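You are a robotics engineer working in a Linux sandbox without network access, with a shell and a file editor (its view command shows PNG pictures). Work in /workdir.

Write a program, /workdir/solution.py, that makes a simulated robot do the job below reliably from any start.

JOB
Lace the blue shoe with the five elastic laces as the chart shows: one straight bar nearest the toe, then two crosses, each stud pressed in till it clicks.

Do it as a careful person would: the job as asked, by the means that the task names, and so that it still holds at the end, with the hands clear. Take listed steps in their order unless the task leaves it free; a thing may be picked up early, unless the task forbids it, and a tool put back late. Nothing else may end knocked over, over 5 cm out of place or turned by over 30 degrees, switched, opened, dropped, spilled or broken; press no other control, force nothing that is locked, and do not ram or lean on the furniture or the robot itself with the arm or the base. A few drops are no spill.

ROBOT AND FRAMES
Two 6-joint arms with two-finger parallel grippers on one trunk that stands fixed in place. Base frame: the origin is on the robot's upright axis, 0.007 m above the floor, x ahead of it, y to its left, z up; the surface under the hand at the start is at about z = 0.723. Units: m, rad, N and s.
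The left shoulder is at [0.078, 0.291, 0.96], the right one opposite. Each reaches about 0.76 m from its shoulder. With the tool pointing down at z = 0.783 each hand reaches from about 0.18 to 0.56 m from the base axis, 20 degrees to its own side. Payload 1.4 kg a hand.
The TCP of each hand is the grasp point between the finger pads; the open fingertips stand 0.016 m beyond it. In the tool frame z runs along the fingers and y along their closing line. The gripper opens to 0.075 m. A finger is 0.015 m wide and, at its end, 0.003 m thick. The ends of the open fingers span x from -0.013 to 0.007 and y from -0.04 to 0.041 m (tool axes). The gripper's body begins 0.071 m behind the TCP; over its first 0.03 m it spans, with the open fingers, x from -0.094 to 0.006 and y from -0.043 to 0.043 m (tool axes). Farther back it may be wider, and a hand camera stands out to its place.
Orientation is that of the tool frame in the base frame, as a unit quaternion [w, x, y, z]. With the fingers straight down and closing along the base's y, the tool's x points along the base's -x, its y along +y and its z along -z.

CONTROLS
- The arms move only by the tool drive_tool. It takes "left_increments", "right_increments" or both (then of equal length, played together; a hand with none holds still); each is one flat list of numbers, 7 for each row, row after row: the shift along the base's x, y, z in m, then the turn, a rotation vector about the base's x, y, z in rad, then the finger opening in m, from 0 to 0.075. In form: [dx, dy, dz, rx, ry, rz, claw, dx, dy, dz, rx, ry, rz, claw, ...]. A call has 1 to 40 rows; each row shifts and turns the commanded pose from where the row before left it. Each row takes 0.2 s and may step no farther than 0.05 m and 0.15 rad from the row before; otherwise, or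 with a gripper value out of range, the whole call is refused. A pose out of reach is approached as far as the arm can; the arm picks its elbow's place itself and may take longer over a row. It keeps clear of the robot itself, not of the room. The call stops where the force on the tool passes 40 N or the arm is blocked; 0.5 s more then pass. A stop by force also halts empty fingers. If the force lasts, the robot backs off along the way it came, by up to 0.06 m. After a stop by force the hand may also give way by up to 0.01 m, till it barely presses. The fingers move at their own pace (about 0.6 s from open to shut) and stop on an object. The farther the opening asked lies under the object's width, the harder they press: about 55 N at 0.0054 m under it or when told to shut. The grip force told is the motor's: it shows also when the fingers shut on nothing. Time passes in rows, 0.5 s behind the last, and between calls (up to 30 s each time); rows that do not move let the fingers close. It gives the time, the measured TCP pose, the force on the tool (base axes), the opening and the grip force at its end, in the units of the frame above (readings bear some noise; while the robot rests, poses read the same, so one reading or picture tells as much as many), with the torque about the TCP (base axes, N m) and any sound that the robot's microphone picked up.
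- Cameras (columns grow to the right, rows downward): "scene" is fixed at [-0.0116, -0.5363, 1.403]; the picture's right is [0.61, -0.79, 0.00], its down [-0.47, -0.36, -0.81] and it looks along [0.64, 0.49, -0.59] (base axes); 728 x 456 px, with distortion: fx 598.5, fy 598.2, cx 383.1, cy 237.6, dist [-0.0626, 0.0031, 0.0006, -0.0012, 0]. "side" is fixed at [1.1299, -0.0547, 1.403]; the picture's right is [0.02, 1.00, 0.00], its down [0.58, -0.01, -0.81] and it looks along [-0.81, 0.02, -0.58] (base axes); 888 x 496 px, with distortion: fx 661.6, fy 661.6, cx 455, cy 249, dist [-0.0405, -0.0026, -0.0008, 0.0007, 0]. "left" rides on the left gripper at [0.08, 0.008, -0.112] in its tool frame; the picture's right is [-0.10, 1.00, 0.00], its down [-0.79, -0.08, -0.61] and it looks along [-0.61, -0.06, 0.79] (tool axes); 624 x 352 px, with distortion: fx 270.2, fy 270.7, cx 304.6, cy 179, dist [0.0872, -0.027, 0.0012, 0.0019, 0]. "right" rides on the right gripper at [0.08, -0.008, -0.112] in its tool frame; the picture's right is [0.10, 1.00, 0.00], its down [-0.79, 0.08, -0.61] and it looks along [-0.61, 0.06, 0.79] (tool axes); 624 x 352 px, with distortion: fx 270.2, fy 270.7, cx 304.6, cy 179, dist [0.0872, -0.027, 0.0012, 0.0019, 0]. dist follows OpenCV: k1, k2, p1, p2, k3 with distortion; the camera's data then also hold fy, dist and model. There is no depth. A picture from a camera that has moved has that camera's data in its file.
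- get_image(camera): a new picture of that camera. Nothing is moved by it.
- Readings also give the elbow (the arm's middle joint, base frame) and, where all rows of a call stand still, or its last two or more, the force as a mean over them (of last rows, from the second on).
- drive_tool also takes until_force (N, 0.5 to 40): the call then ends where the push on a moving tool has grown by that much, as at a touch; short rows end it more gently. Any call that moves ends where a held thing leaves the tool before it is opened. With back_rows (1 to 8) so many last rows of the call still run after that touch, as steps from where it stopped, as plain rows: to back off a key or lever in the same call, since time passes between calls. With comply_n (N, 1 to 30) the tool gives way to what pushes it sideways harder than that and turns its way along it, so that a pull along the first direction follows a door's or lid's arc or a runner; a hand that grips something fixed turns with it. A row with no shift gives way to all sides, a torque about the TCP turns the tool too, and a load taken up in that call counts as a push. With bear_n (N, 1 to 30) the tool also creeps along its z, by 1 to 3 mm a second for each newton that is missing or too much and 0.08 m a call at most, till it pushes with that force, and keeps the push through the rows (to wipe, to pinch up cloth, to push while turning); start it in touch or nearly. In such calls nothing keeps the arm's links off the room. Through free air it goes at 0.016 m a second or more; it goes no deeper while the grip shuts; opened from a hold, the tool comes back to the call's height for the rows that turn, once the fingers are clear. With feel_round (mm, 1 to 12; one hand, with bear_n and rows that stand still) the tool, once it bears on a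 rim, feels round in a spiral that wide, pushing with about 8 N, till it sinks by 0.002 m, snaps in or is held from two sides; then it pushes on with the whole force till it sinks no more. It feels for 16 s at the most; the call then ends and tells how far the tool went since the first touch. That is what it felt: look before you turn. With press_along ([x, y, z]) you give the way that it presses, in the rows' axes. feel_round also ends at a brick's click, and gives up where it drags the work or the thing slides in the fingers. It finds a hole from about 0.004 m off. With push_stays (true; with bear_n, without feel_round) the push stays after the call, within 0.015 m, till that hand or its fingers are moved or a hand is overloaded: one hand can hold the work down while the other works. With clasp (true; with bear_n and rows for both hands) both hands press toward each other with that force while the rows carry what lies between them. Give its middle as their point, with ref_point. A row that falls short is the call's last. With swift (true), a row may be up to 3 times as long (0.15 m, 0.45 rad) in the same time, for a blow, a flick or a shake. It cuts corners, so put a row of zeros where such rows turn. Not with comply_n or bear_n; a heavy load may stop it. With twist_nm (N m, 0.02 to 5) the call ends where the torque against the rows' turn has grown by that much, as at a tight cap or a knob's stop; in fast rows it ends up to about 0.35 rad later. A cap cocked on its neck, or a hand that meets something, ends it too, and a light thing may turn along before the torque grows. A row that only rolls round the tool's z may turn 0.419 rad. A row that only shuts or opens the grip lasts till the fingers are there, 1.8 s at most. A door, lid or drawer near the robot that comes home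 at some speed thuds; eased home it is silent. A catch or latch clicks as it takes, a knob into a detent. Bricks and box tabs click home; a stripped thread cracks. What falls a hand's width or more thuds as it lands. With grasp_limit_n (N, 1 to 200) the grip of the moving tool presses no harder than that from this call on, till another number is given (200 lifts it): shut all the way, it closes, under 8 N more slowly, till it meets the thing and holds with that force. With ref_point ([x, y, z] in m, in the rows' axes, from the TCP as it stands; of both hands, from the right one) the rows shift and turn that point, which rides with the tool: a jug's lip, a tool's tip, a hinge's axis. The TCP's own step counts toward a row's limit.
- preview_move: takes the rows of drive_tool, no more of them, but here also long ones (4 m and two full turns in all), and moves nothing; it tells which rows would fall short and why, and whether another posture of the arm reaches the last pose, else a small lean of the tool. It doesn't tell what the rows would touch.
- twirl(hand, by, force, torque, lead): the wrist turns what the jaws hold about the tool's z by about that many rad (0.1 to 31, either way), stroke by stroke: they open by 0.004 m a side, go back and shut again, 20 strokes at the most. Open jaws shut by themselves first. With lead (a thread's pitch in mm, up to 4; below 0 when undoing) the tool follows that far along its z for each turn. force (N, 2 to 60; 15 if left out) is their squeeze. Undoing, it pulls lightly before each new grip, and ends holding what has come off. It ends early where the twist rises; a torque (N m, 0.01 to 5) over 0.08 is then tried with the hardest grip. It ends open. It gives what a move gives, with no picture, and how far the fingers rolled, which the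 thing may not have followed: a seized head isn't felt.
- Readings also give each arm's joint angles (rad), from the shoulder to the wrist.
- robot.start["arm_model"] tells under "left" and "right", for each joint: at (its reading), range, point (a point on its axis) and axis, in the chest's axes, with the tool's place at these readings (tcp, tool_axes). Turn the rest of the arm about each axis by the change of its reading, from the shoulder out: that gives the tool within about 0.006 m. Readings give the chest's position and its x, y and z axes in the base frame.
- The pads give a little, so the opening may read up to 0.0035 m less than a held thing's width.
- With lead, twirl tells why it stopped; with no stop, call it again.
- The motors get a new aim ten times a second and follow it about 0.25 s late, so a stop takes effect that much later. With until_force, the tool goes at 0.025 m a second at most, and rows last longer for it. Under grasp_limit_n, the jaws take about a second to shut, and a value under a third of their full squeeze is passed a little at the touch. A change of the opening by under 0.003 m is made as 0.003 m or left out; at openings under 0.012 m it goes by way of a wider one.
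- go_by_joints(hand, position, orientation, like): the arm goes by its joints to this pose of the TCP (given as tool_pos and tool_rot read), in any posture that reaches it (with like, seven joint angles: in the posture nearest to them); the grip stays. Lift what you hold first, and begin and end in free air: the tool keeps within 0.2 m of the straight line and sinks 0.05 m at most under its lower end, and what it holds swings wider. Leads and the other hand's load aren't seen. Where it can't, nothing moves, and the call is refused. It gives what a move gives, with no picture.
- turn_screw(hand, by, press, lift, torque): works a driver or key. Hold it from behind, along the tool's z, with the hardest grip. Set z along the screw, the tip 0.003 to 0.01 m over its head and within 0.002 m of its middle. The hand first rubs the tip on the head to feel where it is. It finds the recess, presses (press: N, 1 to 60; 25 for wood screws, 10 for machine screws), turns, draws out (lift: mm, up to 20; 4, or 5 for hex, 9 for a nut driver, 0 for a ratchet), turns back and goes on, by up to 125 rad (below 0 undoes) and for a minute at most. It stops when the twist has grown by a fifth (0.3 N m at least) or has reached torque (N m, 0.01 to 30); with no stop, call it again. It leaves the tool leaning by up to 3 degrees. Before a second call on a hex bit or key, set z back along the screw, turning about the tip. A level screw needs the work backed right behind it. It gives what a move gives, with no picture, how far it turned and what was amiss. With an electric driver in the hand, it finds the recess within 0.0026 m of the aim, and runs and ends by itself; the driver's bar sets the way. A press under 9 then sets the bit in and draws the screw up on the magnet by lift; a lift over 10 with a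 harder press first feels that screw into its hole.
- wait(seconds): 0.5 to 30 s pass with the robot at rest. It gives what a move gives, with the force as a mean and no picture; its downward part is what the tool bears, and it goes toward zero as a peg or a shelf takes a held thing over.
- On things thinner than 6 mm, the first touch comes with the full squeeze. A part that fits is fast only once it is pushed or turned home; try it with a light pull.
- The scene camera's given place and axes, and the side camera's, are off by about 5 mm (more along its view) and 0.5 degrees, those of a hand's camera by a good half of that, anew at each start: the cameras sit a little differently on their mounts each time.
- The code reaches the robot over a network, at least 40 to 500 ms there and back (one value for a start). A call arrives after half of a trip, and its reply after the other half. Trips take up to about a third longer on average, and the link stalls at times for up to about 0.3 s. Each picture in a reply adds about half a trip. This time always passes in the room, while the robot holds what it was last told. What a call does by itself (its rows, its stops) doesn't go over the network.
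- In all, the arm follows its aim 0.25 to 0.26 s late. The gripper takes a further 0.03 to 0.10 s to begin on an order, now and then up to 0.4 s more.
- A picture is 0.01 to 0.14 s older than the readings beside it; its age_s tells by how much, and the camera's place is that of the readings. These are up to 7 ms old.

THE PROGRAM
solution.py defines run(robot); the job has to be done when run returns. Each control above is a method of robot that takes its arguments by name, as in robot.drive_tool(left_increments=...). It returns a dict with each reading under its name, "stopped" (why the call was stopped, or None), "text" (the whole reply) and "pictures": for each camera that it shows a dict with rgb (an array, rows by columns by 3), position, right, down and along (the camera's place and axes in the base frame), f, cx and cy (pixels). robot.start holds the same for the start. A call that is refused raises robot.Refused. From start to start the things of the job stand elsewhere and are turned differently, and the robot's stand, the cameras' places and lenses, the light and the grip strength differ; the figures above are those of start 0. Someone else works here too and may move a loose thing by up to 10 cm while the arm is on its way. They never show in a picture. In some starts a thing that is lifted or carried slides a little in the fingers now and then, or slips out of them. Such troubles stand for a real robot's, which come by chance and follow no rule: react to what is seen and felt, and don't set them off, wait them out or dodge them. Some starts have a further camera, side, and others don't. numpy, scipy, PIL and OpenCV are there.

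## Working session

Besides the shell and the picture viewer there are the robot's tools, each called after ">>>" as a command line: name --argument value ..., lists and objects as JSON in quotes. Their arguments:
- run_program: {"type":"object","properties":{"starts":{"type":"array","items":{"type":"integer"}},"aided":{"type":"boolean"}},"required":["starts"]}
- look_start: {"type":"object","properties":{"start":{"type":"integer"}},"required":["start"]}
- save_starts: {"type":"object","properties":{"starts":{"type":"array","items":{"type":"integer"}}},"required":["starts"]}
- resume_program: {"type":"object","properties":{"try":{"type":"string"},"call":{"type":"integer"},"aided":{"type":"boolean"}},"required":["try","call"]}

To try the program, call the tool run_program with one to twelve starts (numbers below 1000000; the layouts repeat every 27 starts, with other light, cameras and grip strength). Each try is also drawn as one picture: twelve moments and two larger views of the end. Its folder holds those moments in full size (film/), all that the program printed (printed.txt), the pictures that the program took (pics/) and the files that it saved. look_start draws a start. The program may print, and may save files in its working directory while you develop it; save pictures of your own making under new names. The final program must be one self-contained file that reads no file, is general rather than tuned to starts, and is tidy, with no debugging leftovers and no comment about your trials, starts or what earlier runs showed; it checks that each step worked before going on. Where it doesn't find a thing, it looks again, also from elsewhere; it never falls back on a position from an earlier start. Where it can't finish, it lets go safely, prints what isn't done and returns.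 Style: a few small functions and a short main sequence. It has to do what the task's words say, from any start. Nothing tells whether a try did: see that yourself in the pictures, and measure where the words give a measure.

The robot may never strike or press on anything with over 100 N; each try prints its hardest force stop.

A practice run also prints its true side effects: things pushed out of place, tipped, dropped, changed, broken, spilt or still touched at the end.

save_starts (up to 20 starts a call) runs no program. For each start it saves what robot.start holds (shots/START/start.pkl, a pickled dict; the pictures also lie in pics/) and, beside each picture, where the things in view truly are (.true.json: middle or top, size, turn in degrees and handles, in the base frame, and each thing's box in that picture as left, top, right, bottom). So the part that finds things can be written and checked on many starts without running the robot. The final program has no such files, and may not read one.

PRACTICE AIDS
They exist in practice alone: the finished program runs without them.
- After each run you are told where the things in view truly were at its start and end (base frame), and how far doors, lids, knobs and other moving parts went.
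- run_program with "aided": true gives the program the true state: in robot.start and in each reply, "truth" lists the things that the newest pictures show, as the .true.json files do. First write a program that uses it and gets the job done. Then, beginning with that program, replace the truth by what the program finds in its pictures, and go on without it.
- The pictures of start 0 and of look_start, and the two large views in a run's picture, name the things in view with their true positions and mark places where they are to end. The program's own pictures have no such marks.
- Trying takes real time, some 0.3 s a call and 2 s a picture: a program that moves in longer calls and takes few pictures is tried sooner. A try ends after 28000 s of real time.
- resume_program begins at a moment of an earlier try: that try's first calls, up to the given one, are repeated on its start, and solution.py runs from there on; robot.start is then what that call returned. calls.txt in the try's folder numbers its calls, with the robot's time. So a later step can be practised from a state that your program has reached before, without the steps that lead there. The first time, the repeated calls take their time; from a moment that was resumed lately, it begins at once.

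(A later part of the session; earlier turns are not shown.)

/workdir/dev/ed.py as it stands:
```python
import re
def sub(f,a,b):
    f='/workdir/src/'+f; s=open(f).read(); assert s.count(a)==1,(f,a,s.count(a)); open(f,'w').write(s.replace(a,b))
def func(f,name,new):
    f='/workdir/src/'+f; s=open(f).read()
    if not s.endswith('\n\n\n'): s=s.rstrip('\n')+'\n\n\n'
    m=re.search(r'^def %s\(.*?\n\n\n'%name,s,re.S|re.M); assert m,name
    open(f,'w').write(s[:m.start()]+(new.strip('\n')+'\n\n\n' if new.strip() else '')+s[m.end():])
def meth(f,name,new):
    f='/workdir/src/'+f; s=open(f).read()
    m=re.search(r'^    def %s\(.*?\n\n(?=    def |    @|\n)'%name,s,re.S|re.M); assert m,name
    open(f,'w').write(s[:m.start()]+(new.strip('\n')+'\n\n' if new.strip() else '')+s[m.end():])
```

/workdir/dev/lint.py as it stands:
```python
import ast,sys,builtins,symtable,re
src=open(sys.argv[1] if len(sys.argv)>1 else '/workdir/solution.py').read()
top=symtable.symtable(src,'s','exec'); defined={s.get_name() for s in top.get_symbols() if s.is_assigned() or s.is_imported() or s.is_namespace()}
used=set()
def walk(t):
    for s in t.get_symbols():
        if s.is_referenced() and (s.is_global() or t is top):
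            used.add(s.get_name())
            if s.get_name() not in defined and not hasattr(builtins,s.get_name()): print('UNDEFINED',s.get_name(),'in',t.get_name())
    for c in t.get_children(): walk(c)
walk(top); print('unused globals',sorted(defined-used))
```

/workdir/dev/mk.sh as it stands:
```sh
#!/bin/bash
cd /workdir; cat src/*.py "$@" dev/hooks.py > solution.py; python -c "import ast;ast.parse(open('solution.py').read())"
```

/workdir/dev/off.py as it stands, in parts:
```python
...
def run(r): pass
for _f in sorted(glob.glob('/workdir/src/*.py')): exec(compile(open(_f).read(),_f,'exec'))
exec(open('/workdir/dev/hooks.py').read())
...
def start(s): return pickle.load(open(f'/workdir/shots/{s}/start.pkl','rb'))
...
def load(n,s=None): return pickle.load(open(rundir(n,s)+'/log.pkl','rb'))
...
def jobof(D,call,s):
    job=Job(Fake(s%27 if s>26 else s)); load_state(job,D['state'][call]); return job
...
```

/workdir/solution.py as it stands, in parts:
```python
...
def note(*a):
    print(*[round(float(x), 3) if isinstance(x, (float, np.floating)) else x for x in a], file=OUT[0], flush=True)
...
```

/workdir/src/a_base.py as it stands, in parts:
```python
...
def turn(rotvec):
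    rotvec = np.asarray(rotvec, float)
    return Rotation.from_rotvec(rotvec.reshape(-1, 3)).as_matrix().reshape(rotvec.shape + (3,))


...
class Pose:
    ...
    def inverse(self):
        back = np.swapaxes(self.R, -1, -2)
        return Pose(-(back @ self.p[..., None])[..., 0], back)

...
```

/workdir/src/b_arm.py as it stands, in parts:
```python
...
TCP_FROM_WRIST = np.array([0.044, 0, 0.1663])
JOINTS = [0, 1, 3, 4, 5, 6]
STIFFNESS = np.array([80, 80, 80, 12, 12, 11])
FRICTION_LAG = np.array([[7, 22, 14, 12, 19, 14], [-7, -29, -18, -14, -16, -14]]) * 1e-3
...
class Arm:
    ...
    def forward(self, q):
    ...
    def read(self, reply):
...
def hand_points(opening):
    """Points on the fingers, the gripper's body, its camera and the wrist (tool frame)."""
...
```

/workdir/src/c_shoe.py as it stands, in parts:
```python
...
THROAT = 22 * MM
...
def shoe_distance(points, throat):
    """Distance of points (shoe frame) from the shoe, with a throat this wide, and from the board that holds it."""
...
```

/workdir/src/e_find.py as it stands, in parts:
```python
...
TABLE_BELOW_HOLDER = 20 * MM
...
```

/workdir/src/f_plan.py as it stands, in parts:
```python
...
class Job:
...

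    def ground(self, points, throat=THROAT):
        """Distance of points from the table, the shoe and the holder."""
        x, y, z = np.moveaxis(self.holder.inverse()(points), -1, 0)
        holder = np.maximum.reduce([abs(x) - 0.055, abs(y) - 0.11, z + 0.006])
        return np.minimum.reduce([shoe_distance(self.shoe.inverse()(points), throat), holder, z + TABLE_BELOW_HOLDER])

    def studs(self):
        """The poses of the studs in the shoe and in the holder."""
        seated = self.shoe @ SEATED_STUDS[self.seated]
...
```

View /workdir/runs/057_start107/film/11_1118s.png

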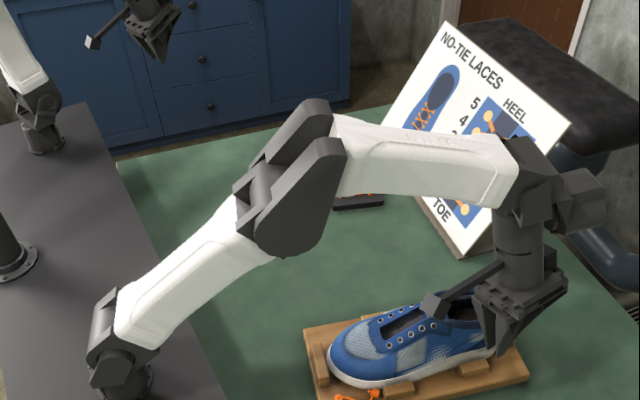

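```bash
cd /workdir && cat > dev/final.py <<'EOF'
import glob,re,ast
s=''.join(open(f).read().rstrip('\n')+'\n\n\n' for f in sorted(glob.glob('/workdir/src/*.py')))
s=re.sub(r'^ +note(_\w+)?\(.*\)\n','',s,flags=re.M).rstrip('\n')+'\n'
ast.parse(s); assert 'note(' not in s and 'note_' not in s
open('/workdir/solution.py','w').write(s)
L=s.split('\n'); print(len(L),'lines')
for i,l in enumerate(L):
    if len(l)>120: print(i+1,len(l),l)
EOF
python dev/final.py; python dev/lint.py; cat src/a_base.py; sed -n '/^def calibrate_camera/,$p' src/b_arm.py; cat src/e_find.py
```

```text
1619 lines
722 121     """The pose of a stud that lies any way round near a place, and its score; `likely` breaks ties for its peg's way."""
1252 121     """The pose of a stud that lies at one of these places, from views of all its sides, aimed at each target in turn."""
unused globals ['run']
"""Lace the blue shoe with five elastic laces: a bar at the toe, then two crosses.

One hand lifts a lace out of the holder, the right hand takes the stud that dangles
and presses it into its eyelet, then picks the other stud off the shoe and presses
that in too. Every step is aimed and checked with the hand cameras.
"""
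import copy
from contextlib import suppress

import cv2
import numpy as np
from scipy.ndimage import map_coordinates
from scipy.optimize import least_squares
from scipy.spatial import cKDTree
from scipy.spatial.transform import Rotation

MM = 1e-3
DEG = np.pi / 180
AHEAD, LEFT, UP = np.eye(3)


class Trouble(Exception):
    """A step did not work out."""


class Blocked(Trouble):
    """A hand has met something on its way."""


# ---------------------------------------------------------------- geometry

def norm(v):
    return np.linalg.norm(v, axis=-1)


def dot(a, b):
    return (a * b).sum(-1)


def unit(v):
    v = np.asarray(v, float)
    return v / np.maximum(norm(v), 1e-12)[..., None]


def turn(rotvec):
    rotvec = np.asarray(rotvec, float)
    return Rotation.from_rotvec(rotvec.reshape(-1, 3)).as_matrix().reshape(rotvec.shape + (3,))


def rotvec(R):
    return Rotation.from_matrix(R.reshape(-1, 3, 3)).as_rotvec().reshape(R.shape[:-1])


def axes(z, x):
    """Rotation with this z axis and its x axis as near to x as can be."""
    z, x = np.broadcast_arrays(unit(z), np.asarray(x, float))
    x = unit(x - z * dot(x, z)[..., None])
    return np.stack([x, np.cross(z, x), z], -1)


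def grid(*ranges):
    return np.stack(np.meshgrid(*ranges, indexing="ij"), -1).reshape(-1, len(ranges))


def circle(radius, count):
    angle = np.arange(count) * 2 * np.pi / count
    return radius * np.stack([np.cos(angle), np.sin(angle), 0 * angle], -1)


def sphere(count):
    z, angle = np.linspace(-1, 1, count + 2)[1:-1], 2.39996 * np.arange(count)
    return np.c_[np.sqrt(1 - z * z) * np.cos(angle), np.sqrt(1 - z * z) * np.sin(angle), z]


class Pose:
    """A rigid transform, or an array of them."""

    def __init__(self, p=(0, 0, 0), R=np.eye(3)):
        p = np.asarray(p, float)
        shape = np.broadcast_shapes(p.shape[:-1], R.shape[:-2])
        self.p = np.array(np.broadcast_to(p, shape + (3,)))
        self.R = np.array(np.broadcast_to(R, shape + (3, 3)))
        self.x, self.y, self.z = np.moveaxis(self.R, -1, 0)

    def __matmul__(self, other):
        return Pose(self.p + (self.R @ other.p[..., None])[..., 0], self.R @ other.R)

    def __call__(self, points):
        return points @ np.swapaxes(self.R, -1, -2) + (self.p[..., None, :] if np.ndim(points) > 1 else self.p)

    def __getitem__(self, index):
        return Pose(self.p[index], self.R[index])

    def __add__(self, shift):
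        return Pose(self.p + shift, self.R)

    def inverse(self):
        back = np.swapaxes(self.R, -1, -2)
        return Pose(-(back @ self.p[..., None])[..., 0], back)

    def nudged(self, change):
        return Pose(self.p + change[..., :3], turn(change[..., 3:]) @ self.R)


def meeting(points, ways):
    """The place nearest to lines through these points along these unit ways."""
    across = np.eye(3) - ways[:, :, None] * ways[:, None]
    return np.linalg.solve(across.sum(0), (across @ points[..., None]).sum(0))[:, 0]


def slid(thing, change):
    """A level thing shifted and turned by (x, y, z, yaw)."""
    return Pose(thing.p + change[..., :3], turn(UP * change[..., 3:]) @ thing.R)


def fit(residuals, spread, guess=None, rounds=25):
    """Robust least squares for parameters expected within `spread` of zero."""
    spread = np.asarray(spread, float)
    start = np.zeros(len(spread)) if guess is None else guess / spread
    found = least_squares(lambda x: np.r_[np.ravel(residuals(x * spread)), x], start,
                          loss="soft_l1", max_nfev=rounds, ftol=1e-5)
    return found.x * spread


def anneal(score, tries, spread, rounds=15, keep=60):
    """The parameters with the best score, and that score, bred from `tries` by ever smaller random steps."""
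    dice = np.random.default_rng(0)
    for size in np.geomspace(1, 0.03, rounds):
        scores = np.concatenate([score(part) for part in np.array_split(tries, len(tries) // 4000 + 1)])
        best = tries[np.argsort(-scores)[:keep]]
        tries = np.vstack([best, *(best + size * dice.normal(0, spread, (12, *best.shape)))])
    return best[0], scores.max()


def calibrate_camera(arm, view):
    """Find where the hand's camera truly sits, from the outline of the open fingers against the green table."""
    image = blur(view.rgb @ [0, 1, -0.85], 0.9)

    def outlines(change):
        return [finger_outline(view.at(arm.mount.nudged(change)), arm.width, side) for side in (-1, 1)]

    def pixels(change):
        return np.vstack([p for p, _ in outlines(change)])

    shifts, rough = grid(range(-18, 19), range(-18, 19))[:, None], []
    for p, n in outlines(np.zeros(6)):
        contrast = sample(image, p + shifts + 1.5 * n) - sample(image, p + shifts - 1.5 * n)
        rough.append(p + shifts[np.minimum(contrast, 20).mean(1).argmax()])
    spread = [5 * MM] * 3 + [0.003] * 3
    change = fit(lambda c: (pixels(c) - np.vstack(rough)) / 3, spread)
    for span in (3, 1.5):
        normals = np.vstack([n for _, n in outlines(change)])
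        seen, slope = edges(image, pixels(change), normals, span)
        change = fit(lambda c: dot(pixels(c) - seen, normals)[slope > 1] / 0.3, spread, change)
    agree = np.mean((abs(dot(pixels(change) - seen, normals)) < 0.7) & (slope > 1))
    note("camera", arm.side, change * 1e3, agree)
    if agree > 0.8:
        arm.mount = arm.mount.nudged(change)
    return agree > 0.8


def finger_back(z):
    return np.interp(z, [-0.07, -0.055, -0.02, 0.016], [-0.095, -0.085, -0.036, -0.004])


def finger_thickness(z):
    return np.interp(z, [-0.07, -0.012, 0.016], [0.03, 0.0077, 0.0027])


def hand_points(opening):
    """Points on the fingers, the gripper's body, its camera and the wrist (tool frame)."""
    points = []
    for z in np.array([16, 12, 7, 1, -7, -17, -30, -45, -58]) * MM:
        for x in np.linspace(finger_back(z), 0.007, 5):
            points += [(x, side * (opening / 2 + t), z) for side in (-1, 1) for t in (0, finger_thickness(z))]
    return np.vstack([points, grid([-0.094, -0.044, 0.006], [-0.048, 0, 0.048], [-0.071, -0.1]),
                      grid([0.07, 0.11], [-0.024, 0.024], [-0.098, -0.138]),
                      grid([-0.1, -0.005], [-0.04, 0.04], [-0.15, -0.2])])


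def finger_distance(points, opening):
    """Distance of points (tool frame) from the nearer finger."""
    x, y, z = np.moveaxis(points, -1, 0)
    inward = abs(y) - opening / 2
    return np.maximum.reduce([x - 0.007, 0.75 * (finger_back(z) - x), z - 0.016, -0.07 - z,
                              -inward, inward - finger_thickness(z)])


# ---------------------------------------------------------------- finding the shoe and the holder

# Holder frame: origin amid the studs' heads, x along the laces. Lace k has the studs k and k + 5.
HOLDER_STUDS = Pose(grid([-0.031, 0.031], 0.042 * np.arange(-2, 3), [0]),
                    axes(-UP, np.repeat([AHEAD, -AHEAD], 5, 0)))
TABLE_BELOW_HOLDER = 20 * MM
TABLE = Pose([0.52, 0, 0.73])  # about the middle of what the arms reach of it


def blue(rgb):
    r, g, b = np.moveaxis(rgb, -1, 0)
    return (b > 1.15 * r) & (b > 1.05 * g)


def grey(rgb):
    r, g, b = np.moveaxis(rgb, -1, 0)
    return (rgb.max(-1) < 135) & (g < 1.1 * np.maximum(r, b)) & (np.ptp(rgb, axis=-1) < 0.4 * g)


def warm(rgb):
    r, g, b = np.moveaxis(rgb, -1, 0)
    return (r > 1.15 * g + 3) & (r > 1.5 * b + 4)


def orange(rgb):
    r, g, b = np.moveaxis(rgb, -1, 0)
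    return warm(rgb) & (g > 1.3 * b)


def shoe_looks():
    """Points of the shoe and its board with a colour test for each: two sets that must pass, and sets that must not."""
    angle = np.arange(10) * 10 * DEG
    half = np.stack(np.broadcast_arrays(UPPER_X[:, None], UPPER_RADIUS * np.sin(angle),
                                        UPPER_RADIUS * np.cos(angle) - 0.025), -1)[1:-1, 1::3].reshape(-1, 3)
    along = np.linspace(-0.09, 0.21, 9)
    return [(np.r_[half, half * [1, -1, 1]], blue, 1), (grid(along, [-0.072, 0.072], [-0.058]), warm, 1),
            (grid(along, [-0.125, 0.125], [-0.079]), blue, -1), (grid(along, [-0.125, 0.125], [-0.079]), warm, -1)]


def holder_looks(laces):
    """The same for the holder with these laces in it."""
    across = HOLDER_STUDS.p[laces, 1]
    between = grid([-0.04, 0, 0.03], 0.042 * np.array([-2.4, -1.5, -0.5, 0.5, 1.5, 2.4]), [-0.006])
    return [(grid([-0.034, -0.028, 0.028, 0.034], np.r_[across - 0.003, across + 0.003], [0]), orange, 1),
            (between, grey, 0.7), (between, warm, -0.5), (grid([-0.08], [-0.08, 0, 0.08], [-0.02]), grey, -0.2),
            (grid([-0.03, 0.03], [-0.135, 0.135], [-0.02]), grey, -0.3)]


def find_thing(views, looks, near, spans=(0.28, 0.6, 1), leeway=0.06):
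    """The level pose that best gives a thing its looks in the pictures, and how well the best of them fits.

    It is sought within `spans` (x, y, yaw) of a pose, and within about `leeway` of its height.
    """
    maps = [[blur(test(view.rgb), 1.2) for _, test, _ in looks] for view in views]

    def matches(x):
        shares = np.array([[weight * sample(image, view.project(slid(near, x)(points)), 0).mean(-1)
                            for image, (points, _, weight) in zip(images, looks)] for view, images in zip(views, maps)])
        return np.maximum(2 * np.sqrt(shares[:, 0] * shares[:, 1]) + shares[:, 2:].sum(1), 0)

    xs, ys, yaws = (np.arange(-span, 1.01 * span, step) for span, step in zip(spans, (0.008, 0.008, 0.125)))
    x, _ = anneal(lambda x: (matches(x) ** 2).sum(0) - (x[:, 2] / leeway) ** 2, grid(xs, ys, [0], yaws),
                  [0.006, 0.006, leeway / 15, 0.06])
    return slid(near, x), matches(x).max()


def find_heads(view, holder, studs, span):
    """The holder's studs that show near their expected places: {number: pixel}."""
    thickness = cv2.distanceTransform(warm(blur(view.rgb, 0.6)).astype(np.uint8), cv2.DIST_L2, 5) - 0.8
    thickness *= thickness > 0.7 * cv2.dilate(thickness, np.ones((15, 15)))
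    places, found = holder(HOLDER_STUDS.p), []
    for k in studs:
        cores = thickness * view.pixel_size(places[k]) > 4.3 * MM
        centres = cv2.connectedComponentsWithStats(cores.astype(np.uint8))[3][1:]
        found += [(k, *centre) for centre in centres if norm(centre - view.project(places[k])) < span]
    return agreeing(found, view.project(places), span)
```

```bash
cd /workdir && cat > /tmp/e.py <<'EOF'
exec(open('/workdir/dev/ed.py').read())
sub('d_stud.py',"The pose of a stud that lies any way round near a place, and its score; `likely` breaks ties for its peg's way.","The pose of a stud that lies any way round near a place, and its score; `likely` hints at its peg's way.")
sub('g_survey.py',"The pose of a stud that lies at one of these places, from views of all its sides, aimed at each target in turn.","The pose of a stud that lies at one of these places, seen from all sides, aiming at each target in turn.")
EOF
python /tmp/e.py; dev/mk.sh; cat dev/off.py | head -50; cat > /tmp/p.py <<'EOF'
exec(open('/workdir/dev/off.py').read())
D=load('57','107'); job=jobof(D,136,107); a=job.right
q=np.array([-0.6608028474233207, 0.09430655757010567, 2.512543143937131, 0.17219421898700255, 1.0799618056464935, -0.5371275318581338])
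for qq in (q,q+np.array([9,-86,148,-215,50,240])*1e-3):
    P=a.forward(qq)(hand_points(0.075)); k=np.argsort(P[:,0])[:6]; print(P[k]*1e3)
d=pickle.load(open('/workdir/shots/107/start.pkl','rb')); print(d['pictures'].keys())
EOF
python /tmp/p.py
```

```text
import sys,json,glob,re
sys.path.insert(0,'/workdir/dev')
def run(r): pass
for _f in sorted(glob.glob('/workdir/src/*.py')): exec(compile(open(_f).read(),_f,'exec'))
exec(open('/workdir/dev/hooks.py').read())
from mont import mont
def start(s): return pickle.load(open(f'/workdir/shots/{s}/start.pkl','rb'))
class Fake:
    def __init__(s,n): s.start=start(n)
def rundir(n,s=None): return glob.glob(f'/workdir/runs/{int(n):03d}_*'+(f'start{s}' if s is not None else ''))[0]
def load(n,s=None): return pickle.load(open(rundir(n,s)+'/log.pkl','rb'))
ARMS={k:Arm(Fake(0),k) for k in('left','right')}
def viewof(e):
    p=dict(e['pic']); p['rgb']=cv2.imdecode(p['rgb'],1); v=View(p)
    if 'q' in e: v.q=e['q']; v.tool=Pose(*e['tool']) if 'tool' in e else Pose(*e.get('lean',()))@ARMS[e['cam']].forward(e['q']+e['offset'])@Pose(e.get('shift',np.zeros(3))); v.pose=v.tool@Pose(*e['mount']); v.width=e['width']
    return v
def drawstud(view,studs,reach=0.022,k=6,edges=False,at=None):
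    at=studs[0].p if at is None else at
    half=int(reach/view.pixel_size(at)); c=view.project(at).round()-half; k=300/(2*half+1) if k is None or k==6 else k
    im=cv2.resize(cv2.getRectSubPix(view.rgb,(2*half+1,)*2,tuple(c+half)),None,fx=k,fy=k,interpolation=cv2.INTER_CUBIC).clip(0,255).astype(np.uint8)[:,:,::-1].copy()
    if edges:
        P=Patch(view,at,(half-0.5)*view.pixel_size(at)); m=cv2.resize(P.to_edge,im.shape[:2])<P.size*0.22; im[m]=(255,255,255)
    for s,col in zip(studs,[(0,255,0),(255,0,255),(255,255,0)]):
        pts,w=stud_outline(s,view.pose.p)
        for p,ww in zip((view.project(pts)-c+0.5)*k-0.5,w):
            if ww>0.1: cv2.circle(im,tuple((p*8).astype(int)),10,col,-1,cv2.LINE_AA,3)
    return im
def jobof(D,call,s):
    job=Job(Fake(s%27 if s>26 else s)); load_state(job,D['state'][call]); return job
def gname(g): 
    th=np.arctan2(-g.z[0],g.z[2]); R=turn(LEFT*th)@g.R; return 'phi %d th %d'%(round(np.arctan2(R[1,0],R[0,0])/DEG),round(th/DEG))
[[ 140.1  -410.36  873.16]
 [ 141.35 -457.4   863.7 ]
 [ 161.55 -403.15  840.18]
 [ 162.8  -450.2   830.71]
 [ 173.85 -413.73  894.37]
 [ 175.1  -460.77  884.91]]
[[ 132.23 -417.32  852.15]
 [ 140.01 -371.05  862.26]
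 [ 156.76 -414.57  820.67]
 [ 163.15 -427.59  875.35]
 [ 164.54 -368.3   830.78]
 [ 170.93 -381.32  885.46]]
dict_keys(['scene', 'right', 'left', 'side'])
```

View /workdir/start0/pics/000_side.png

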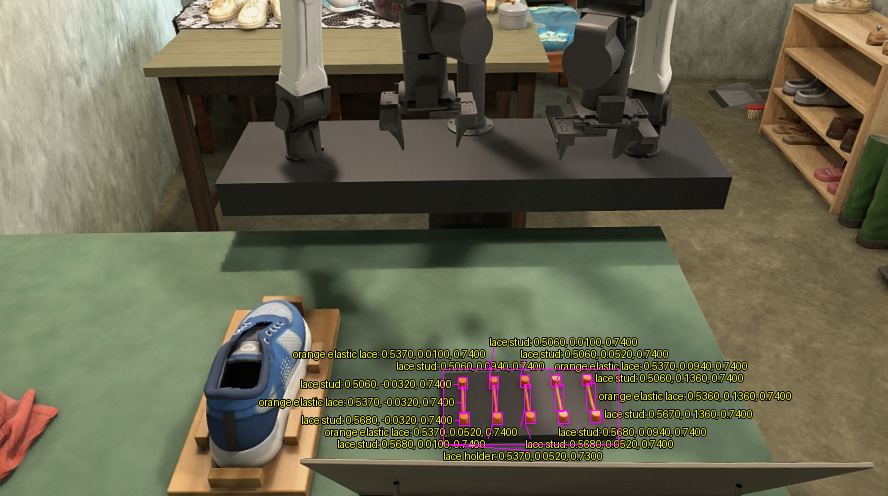

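```bash
cd /workdir && cat > /tmp/e.py <<'EOF'
exec(open('/workdir/dev/ed.py').read())
meth('f_plan.py','ground','''
    def ground(self, points, throat=THROAT):
        """Distance of points from the table, the shoe, the holder and the robot's own deck."""
        x, y, z = np.moveaxis(self.holder.inverse()(points), -1, 0)
        holder = np.maximum.reduce([abs(x) - 0.055, abs(y) - 0.11, z + 0.006])
        shoe, deck = shoe_distance(self.shoe.inverse()(points), throat), (abs(points) - DECK_CORNER).max(-1)
        return np.minimum.reduce([z + TABLE_BELOW_HOLDER, shoe, holder, deck])
''')
sub('b_arm.py','JOINTS = [0, 1, 3, 4, 5, 6]\n','DECK_CORNER = np.array([0.145, 0.45, 0.9])\nJOINTS = [0, 1, 3, 4, 5, 6]\n')
EOF
python /tmp/e.py; printf '\n\nMAX_TROUBLES, MAX_REGRIPS = 16, 12\n' > dev/long.py; dev/mk.sh dev/long.py; python dev/lint.py; cp -r src bak/src_058
```

```text
UNDEFINED SAVED in note_resume
unused globals ['MAX_REGRIPS', 'MAX_TROUBLES', 'contextlib', 'time']
```

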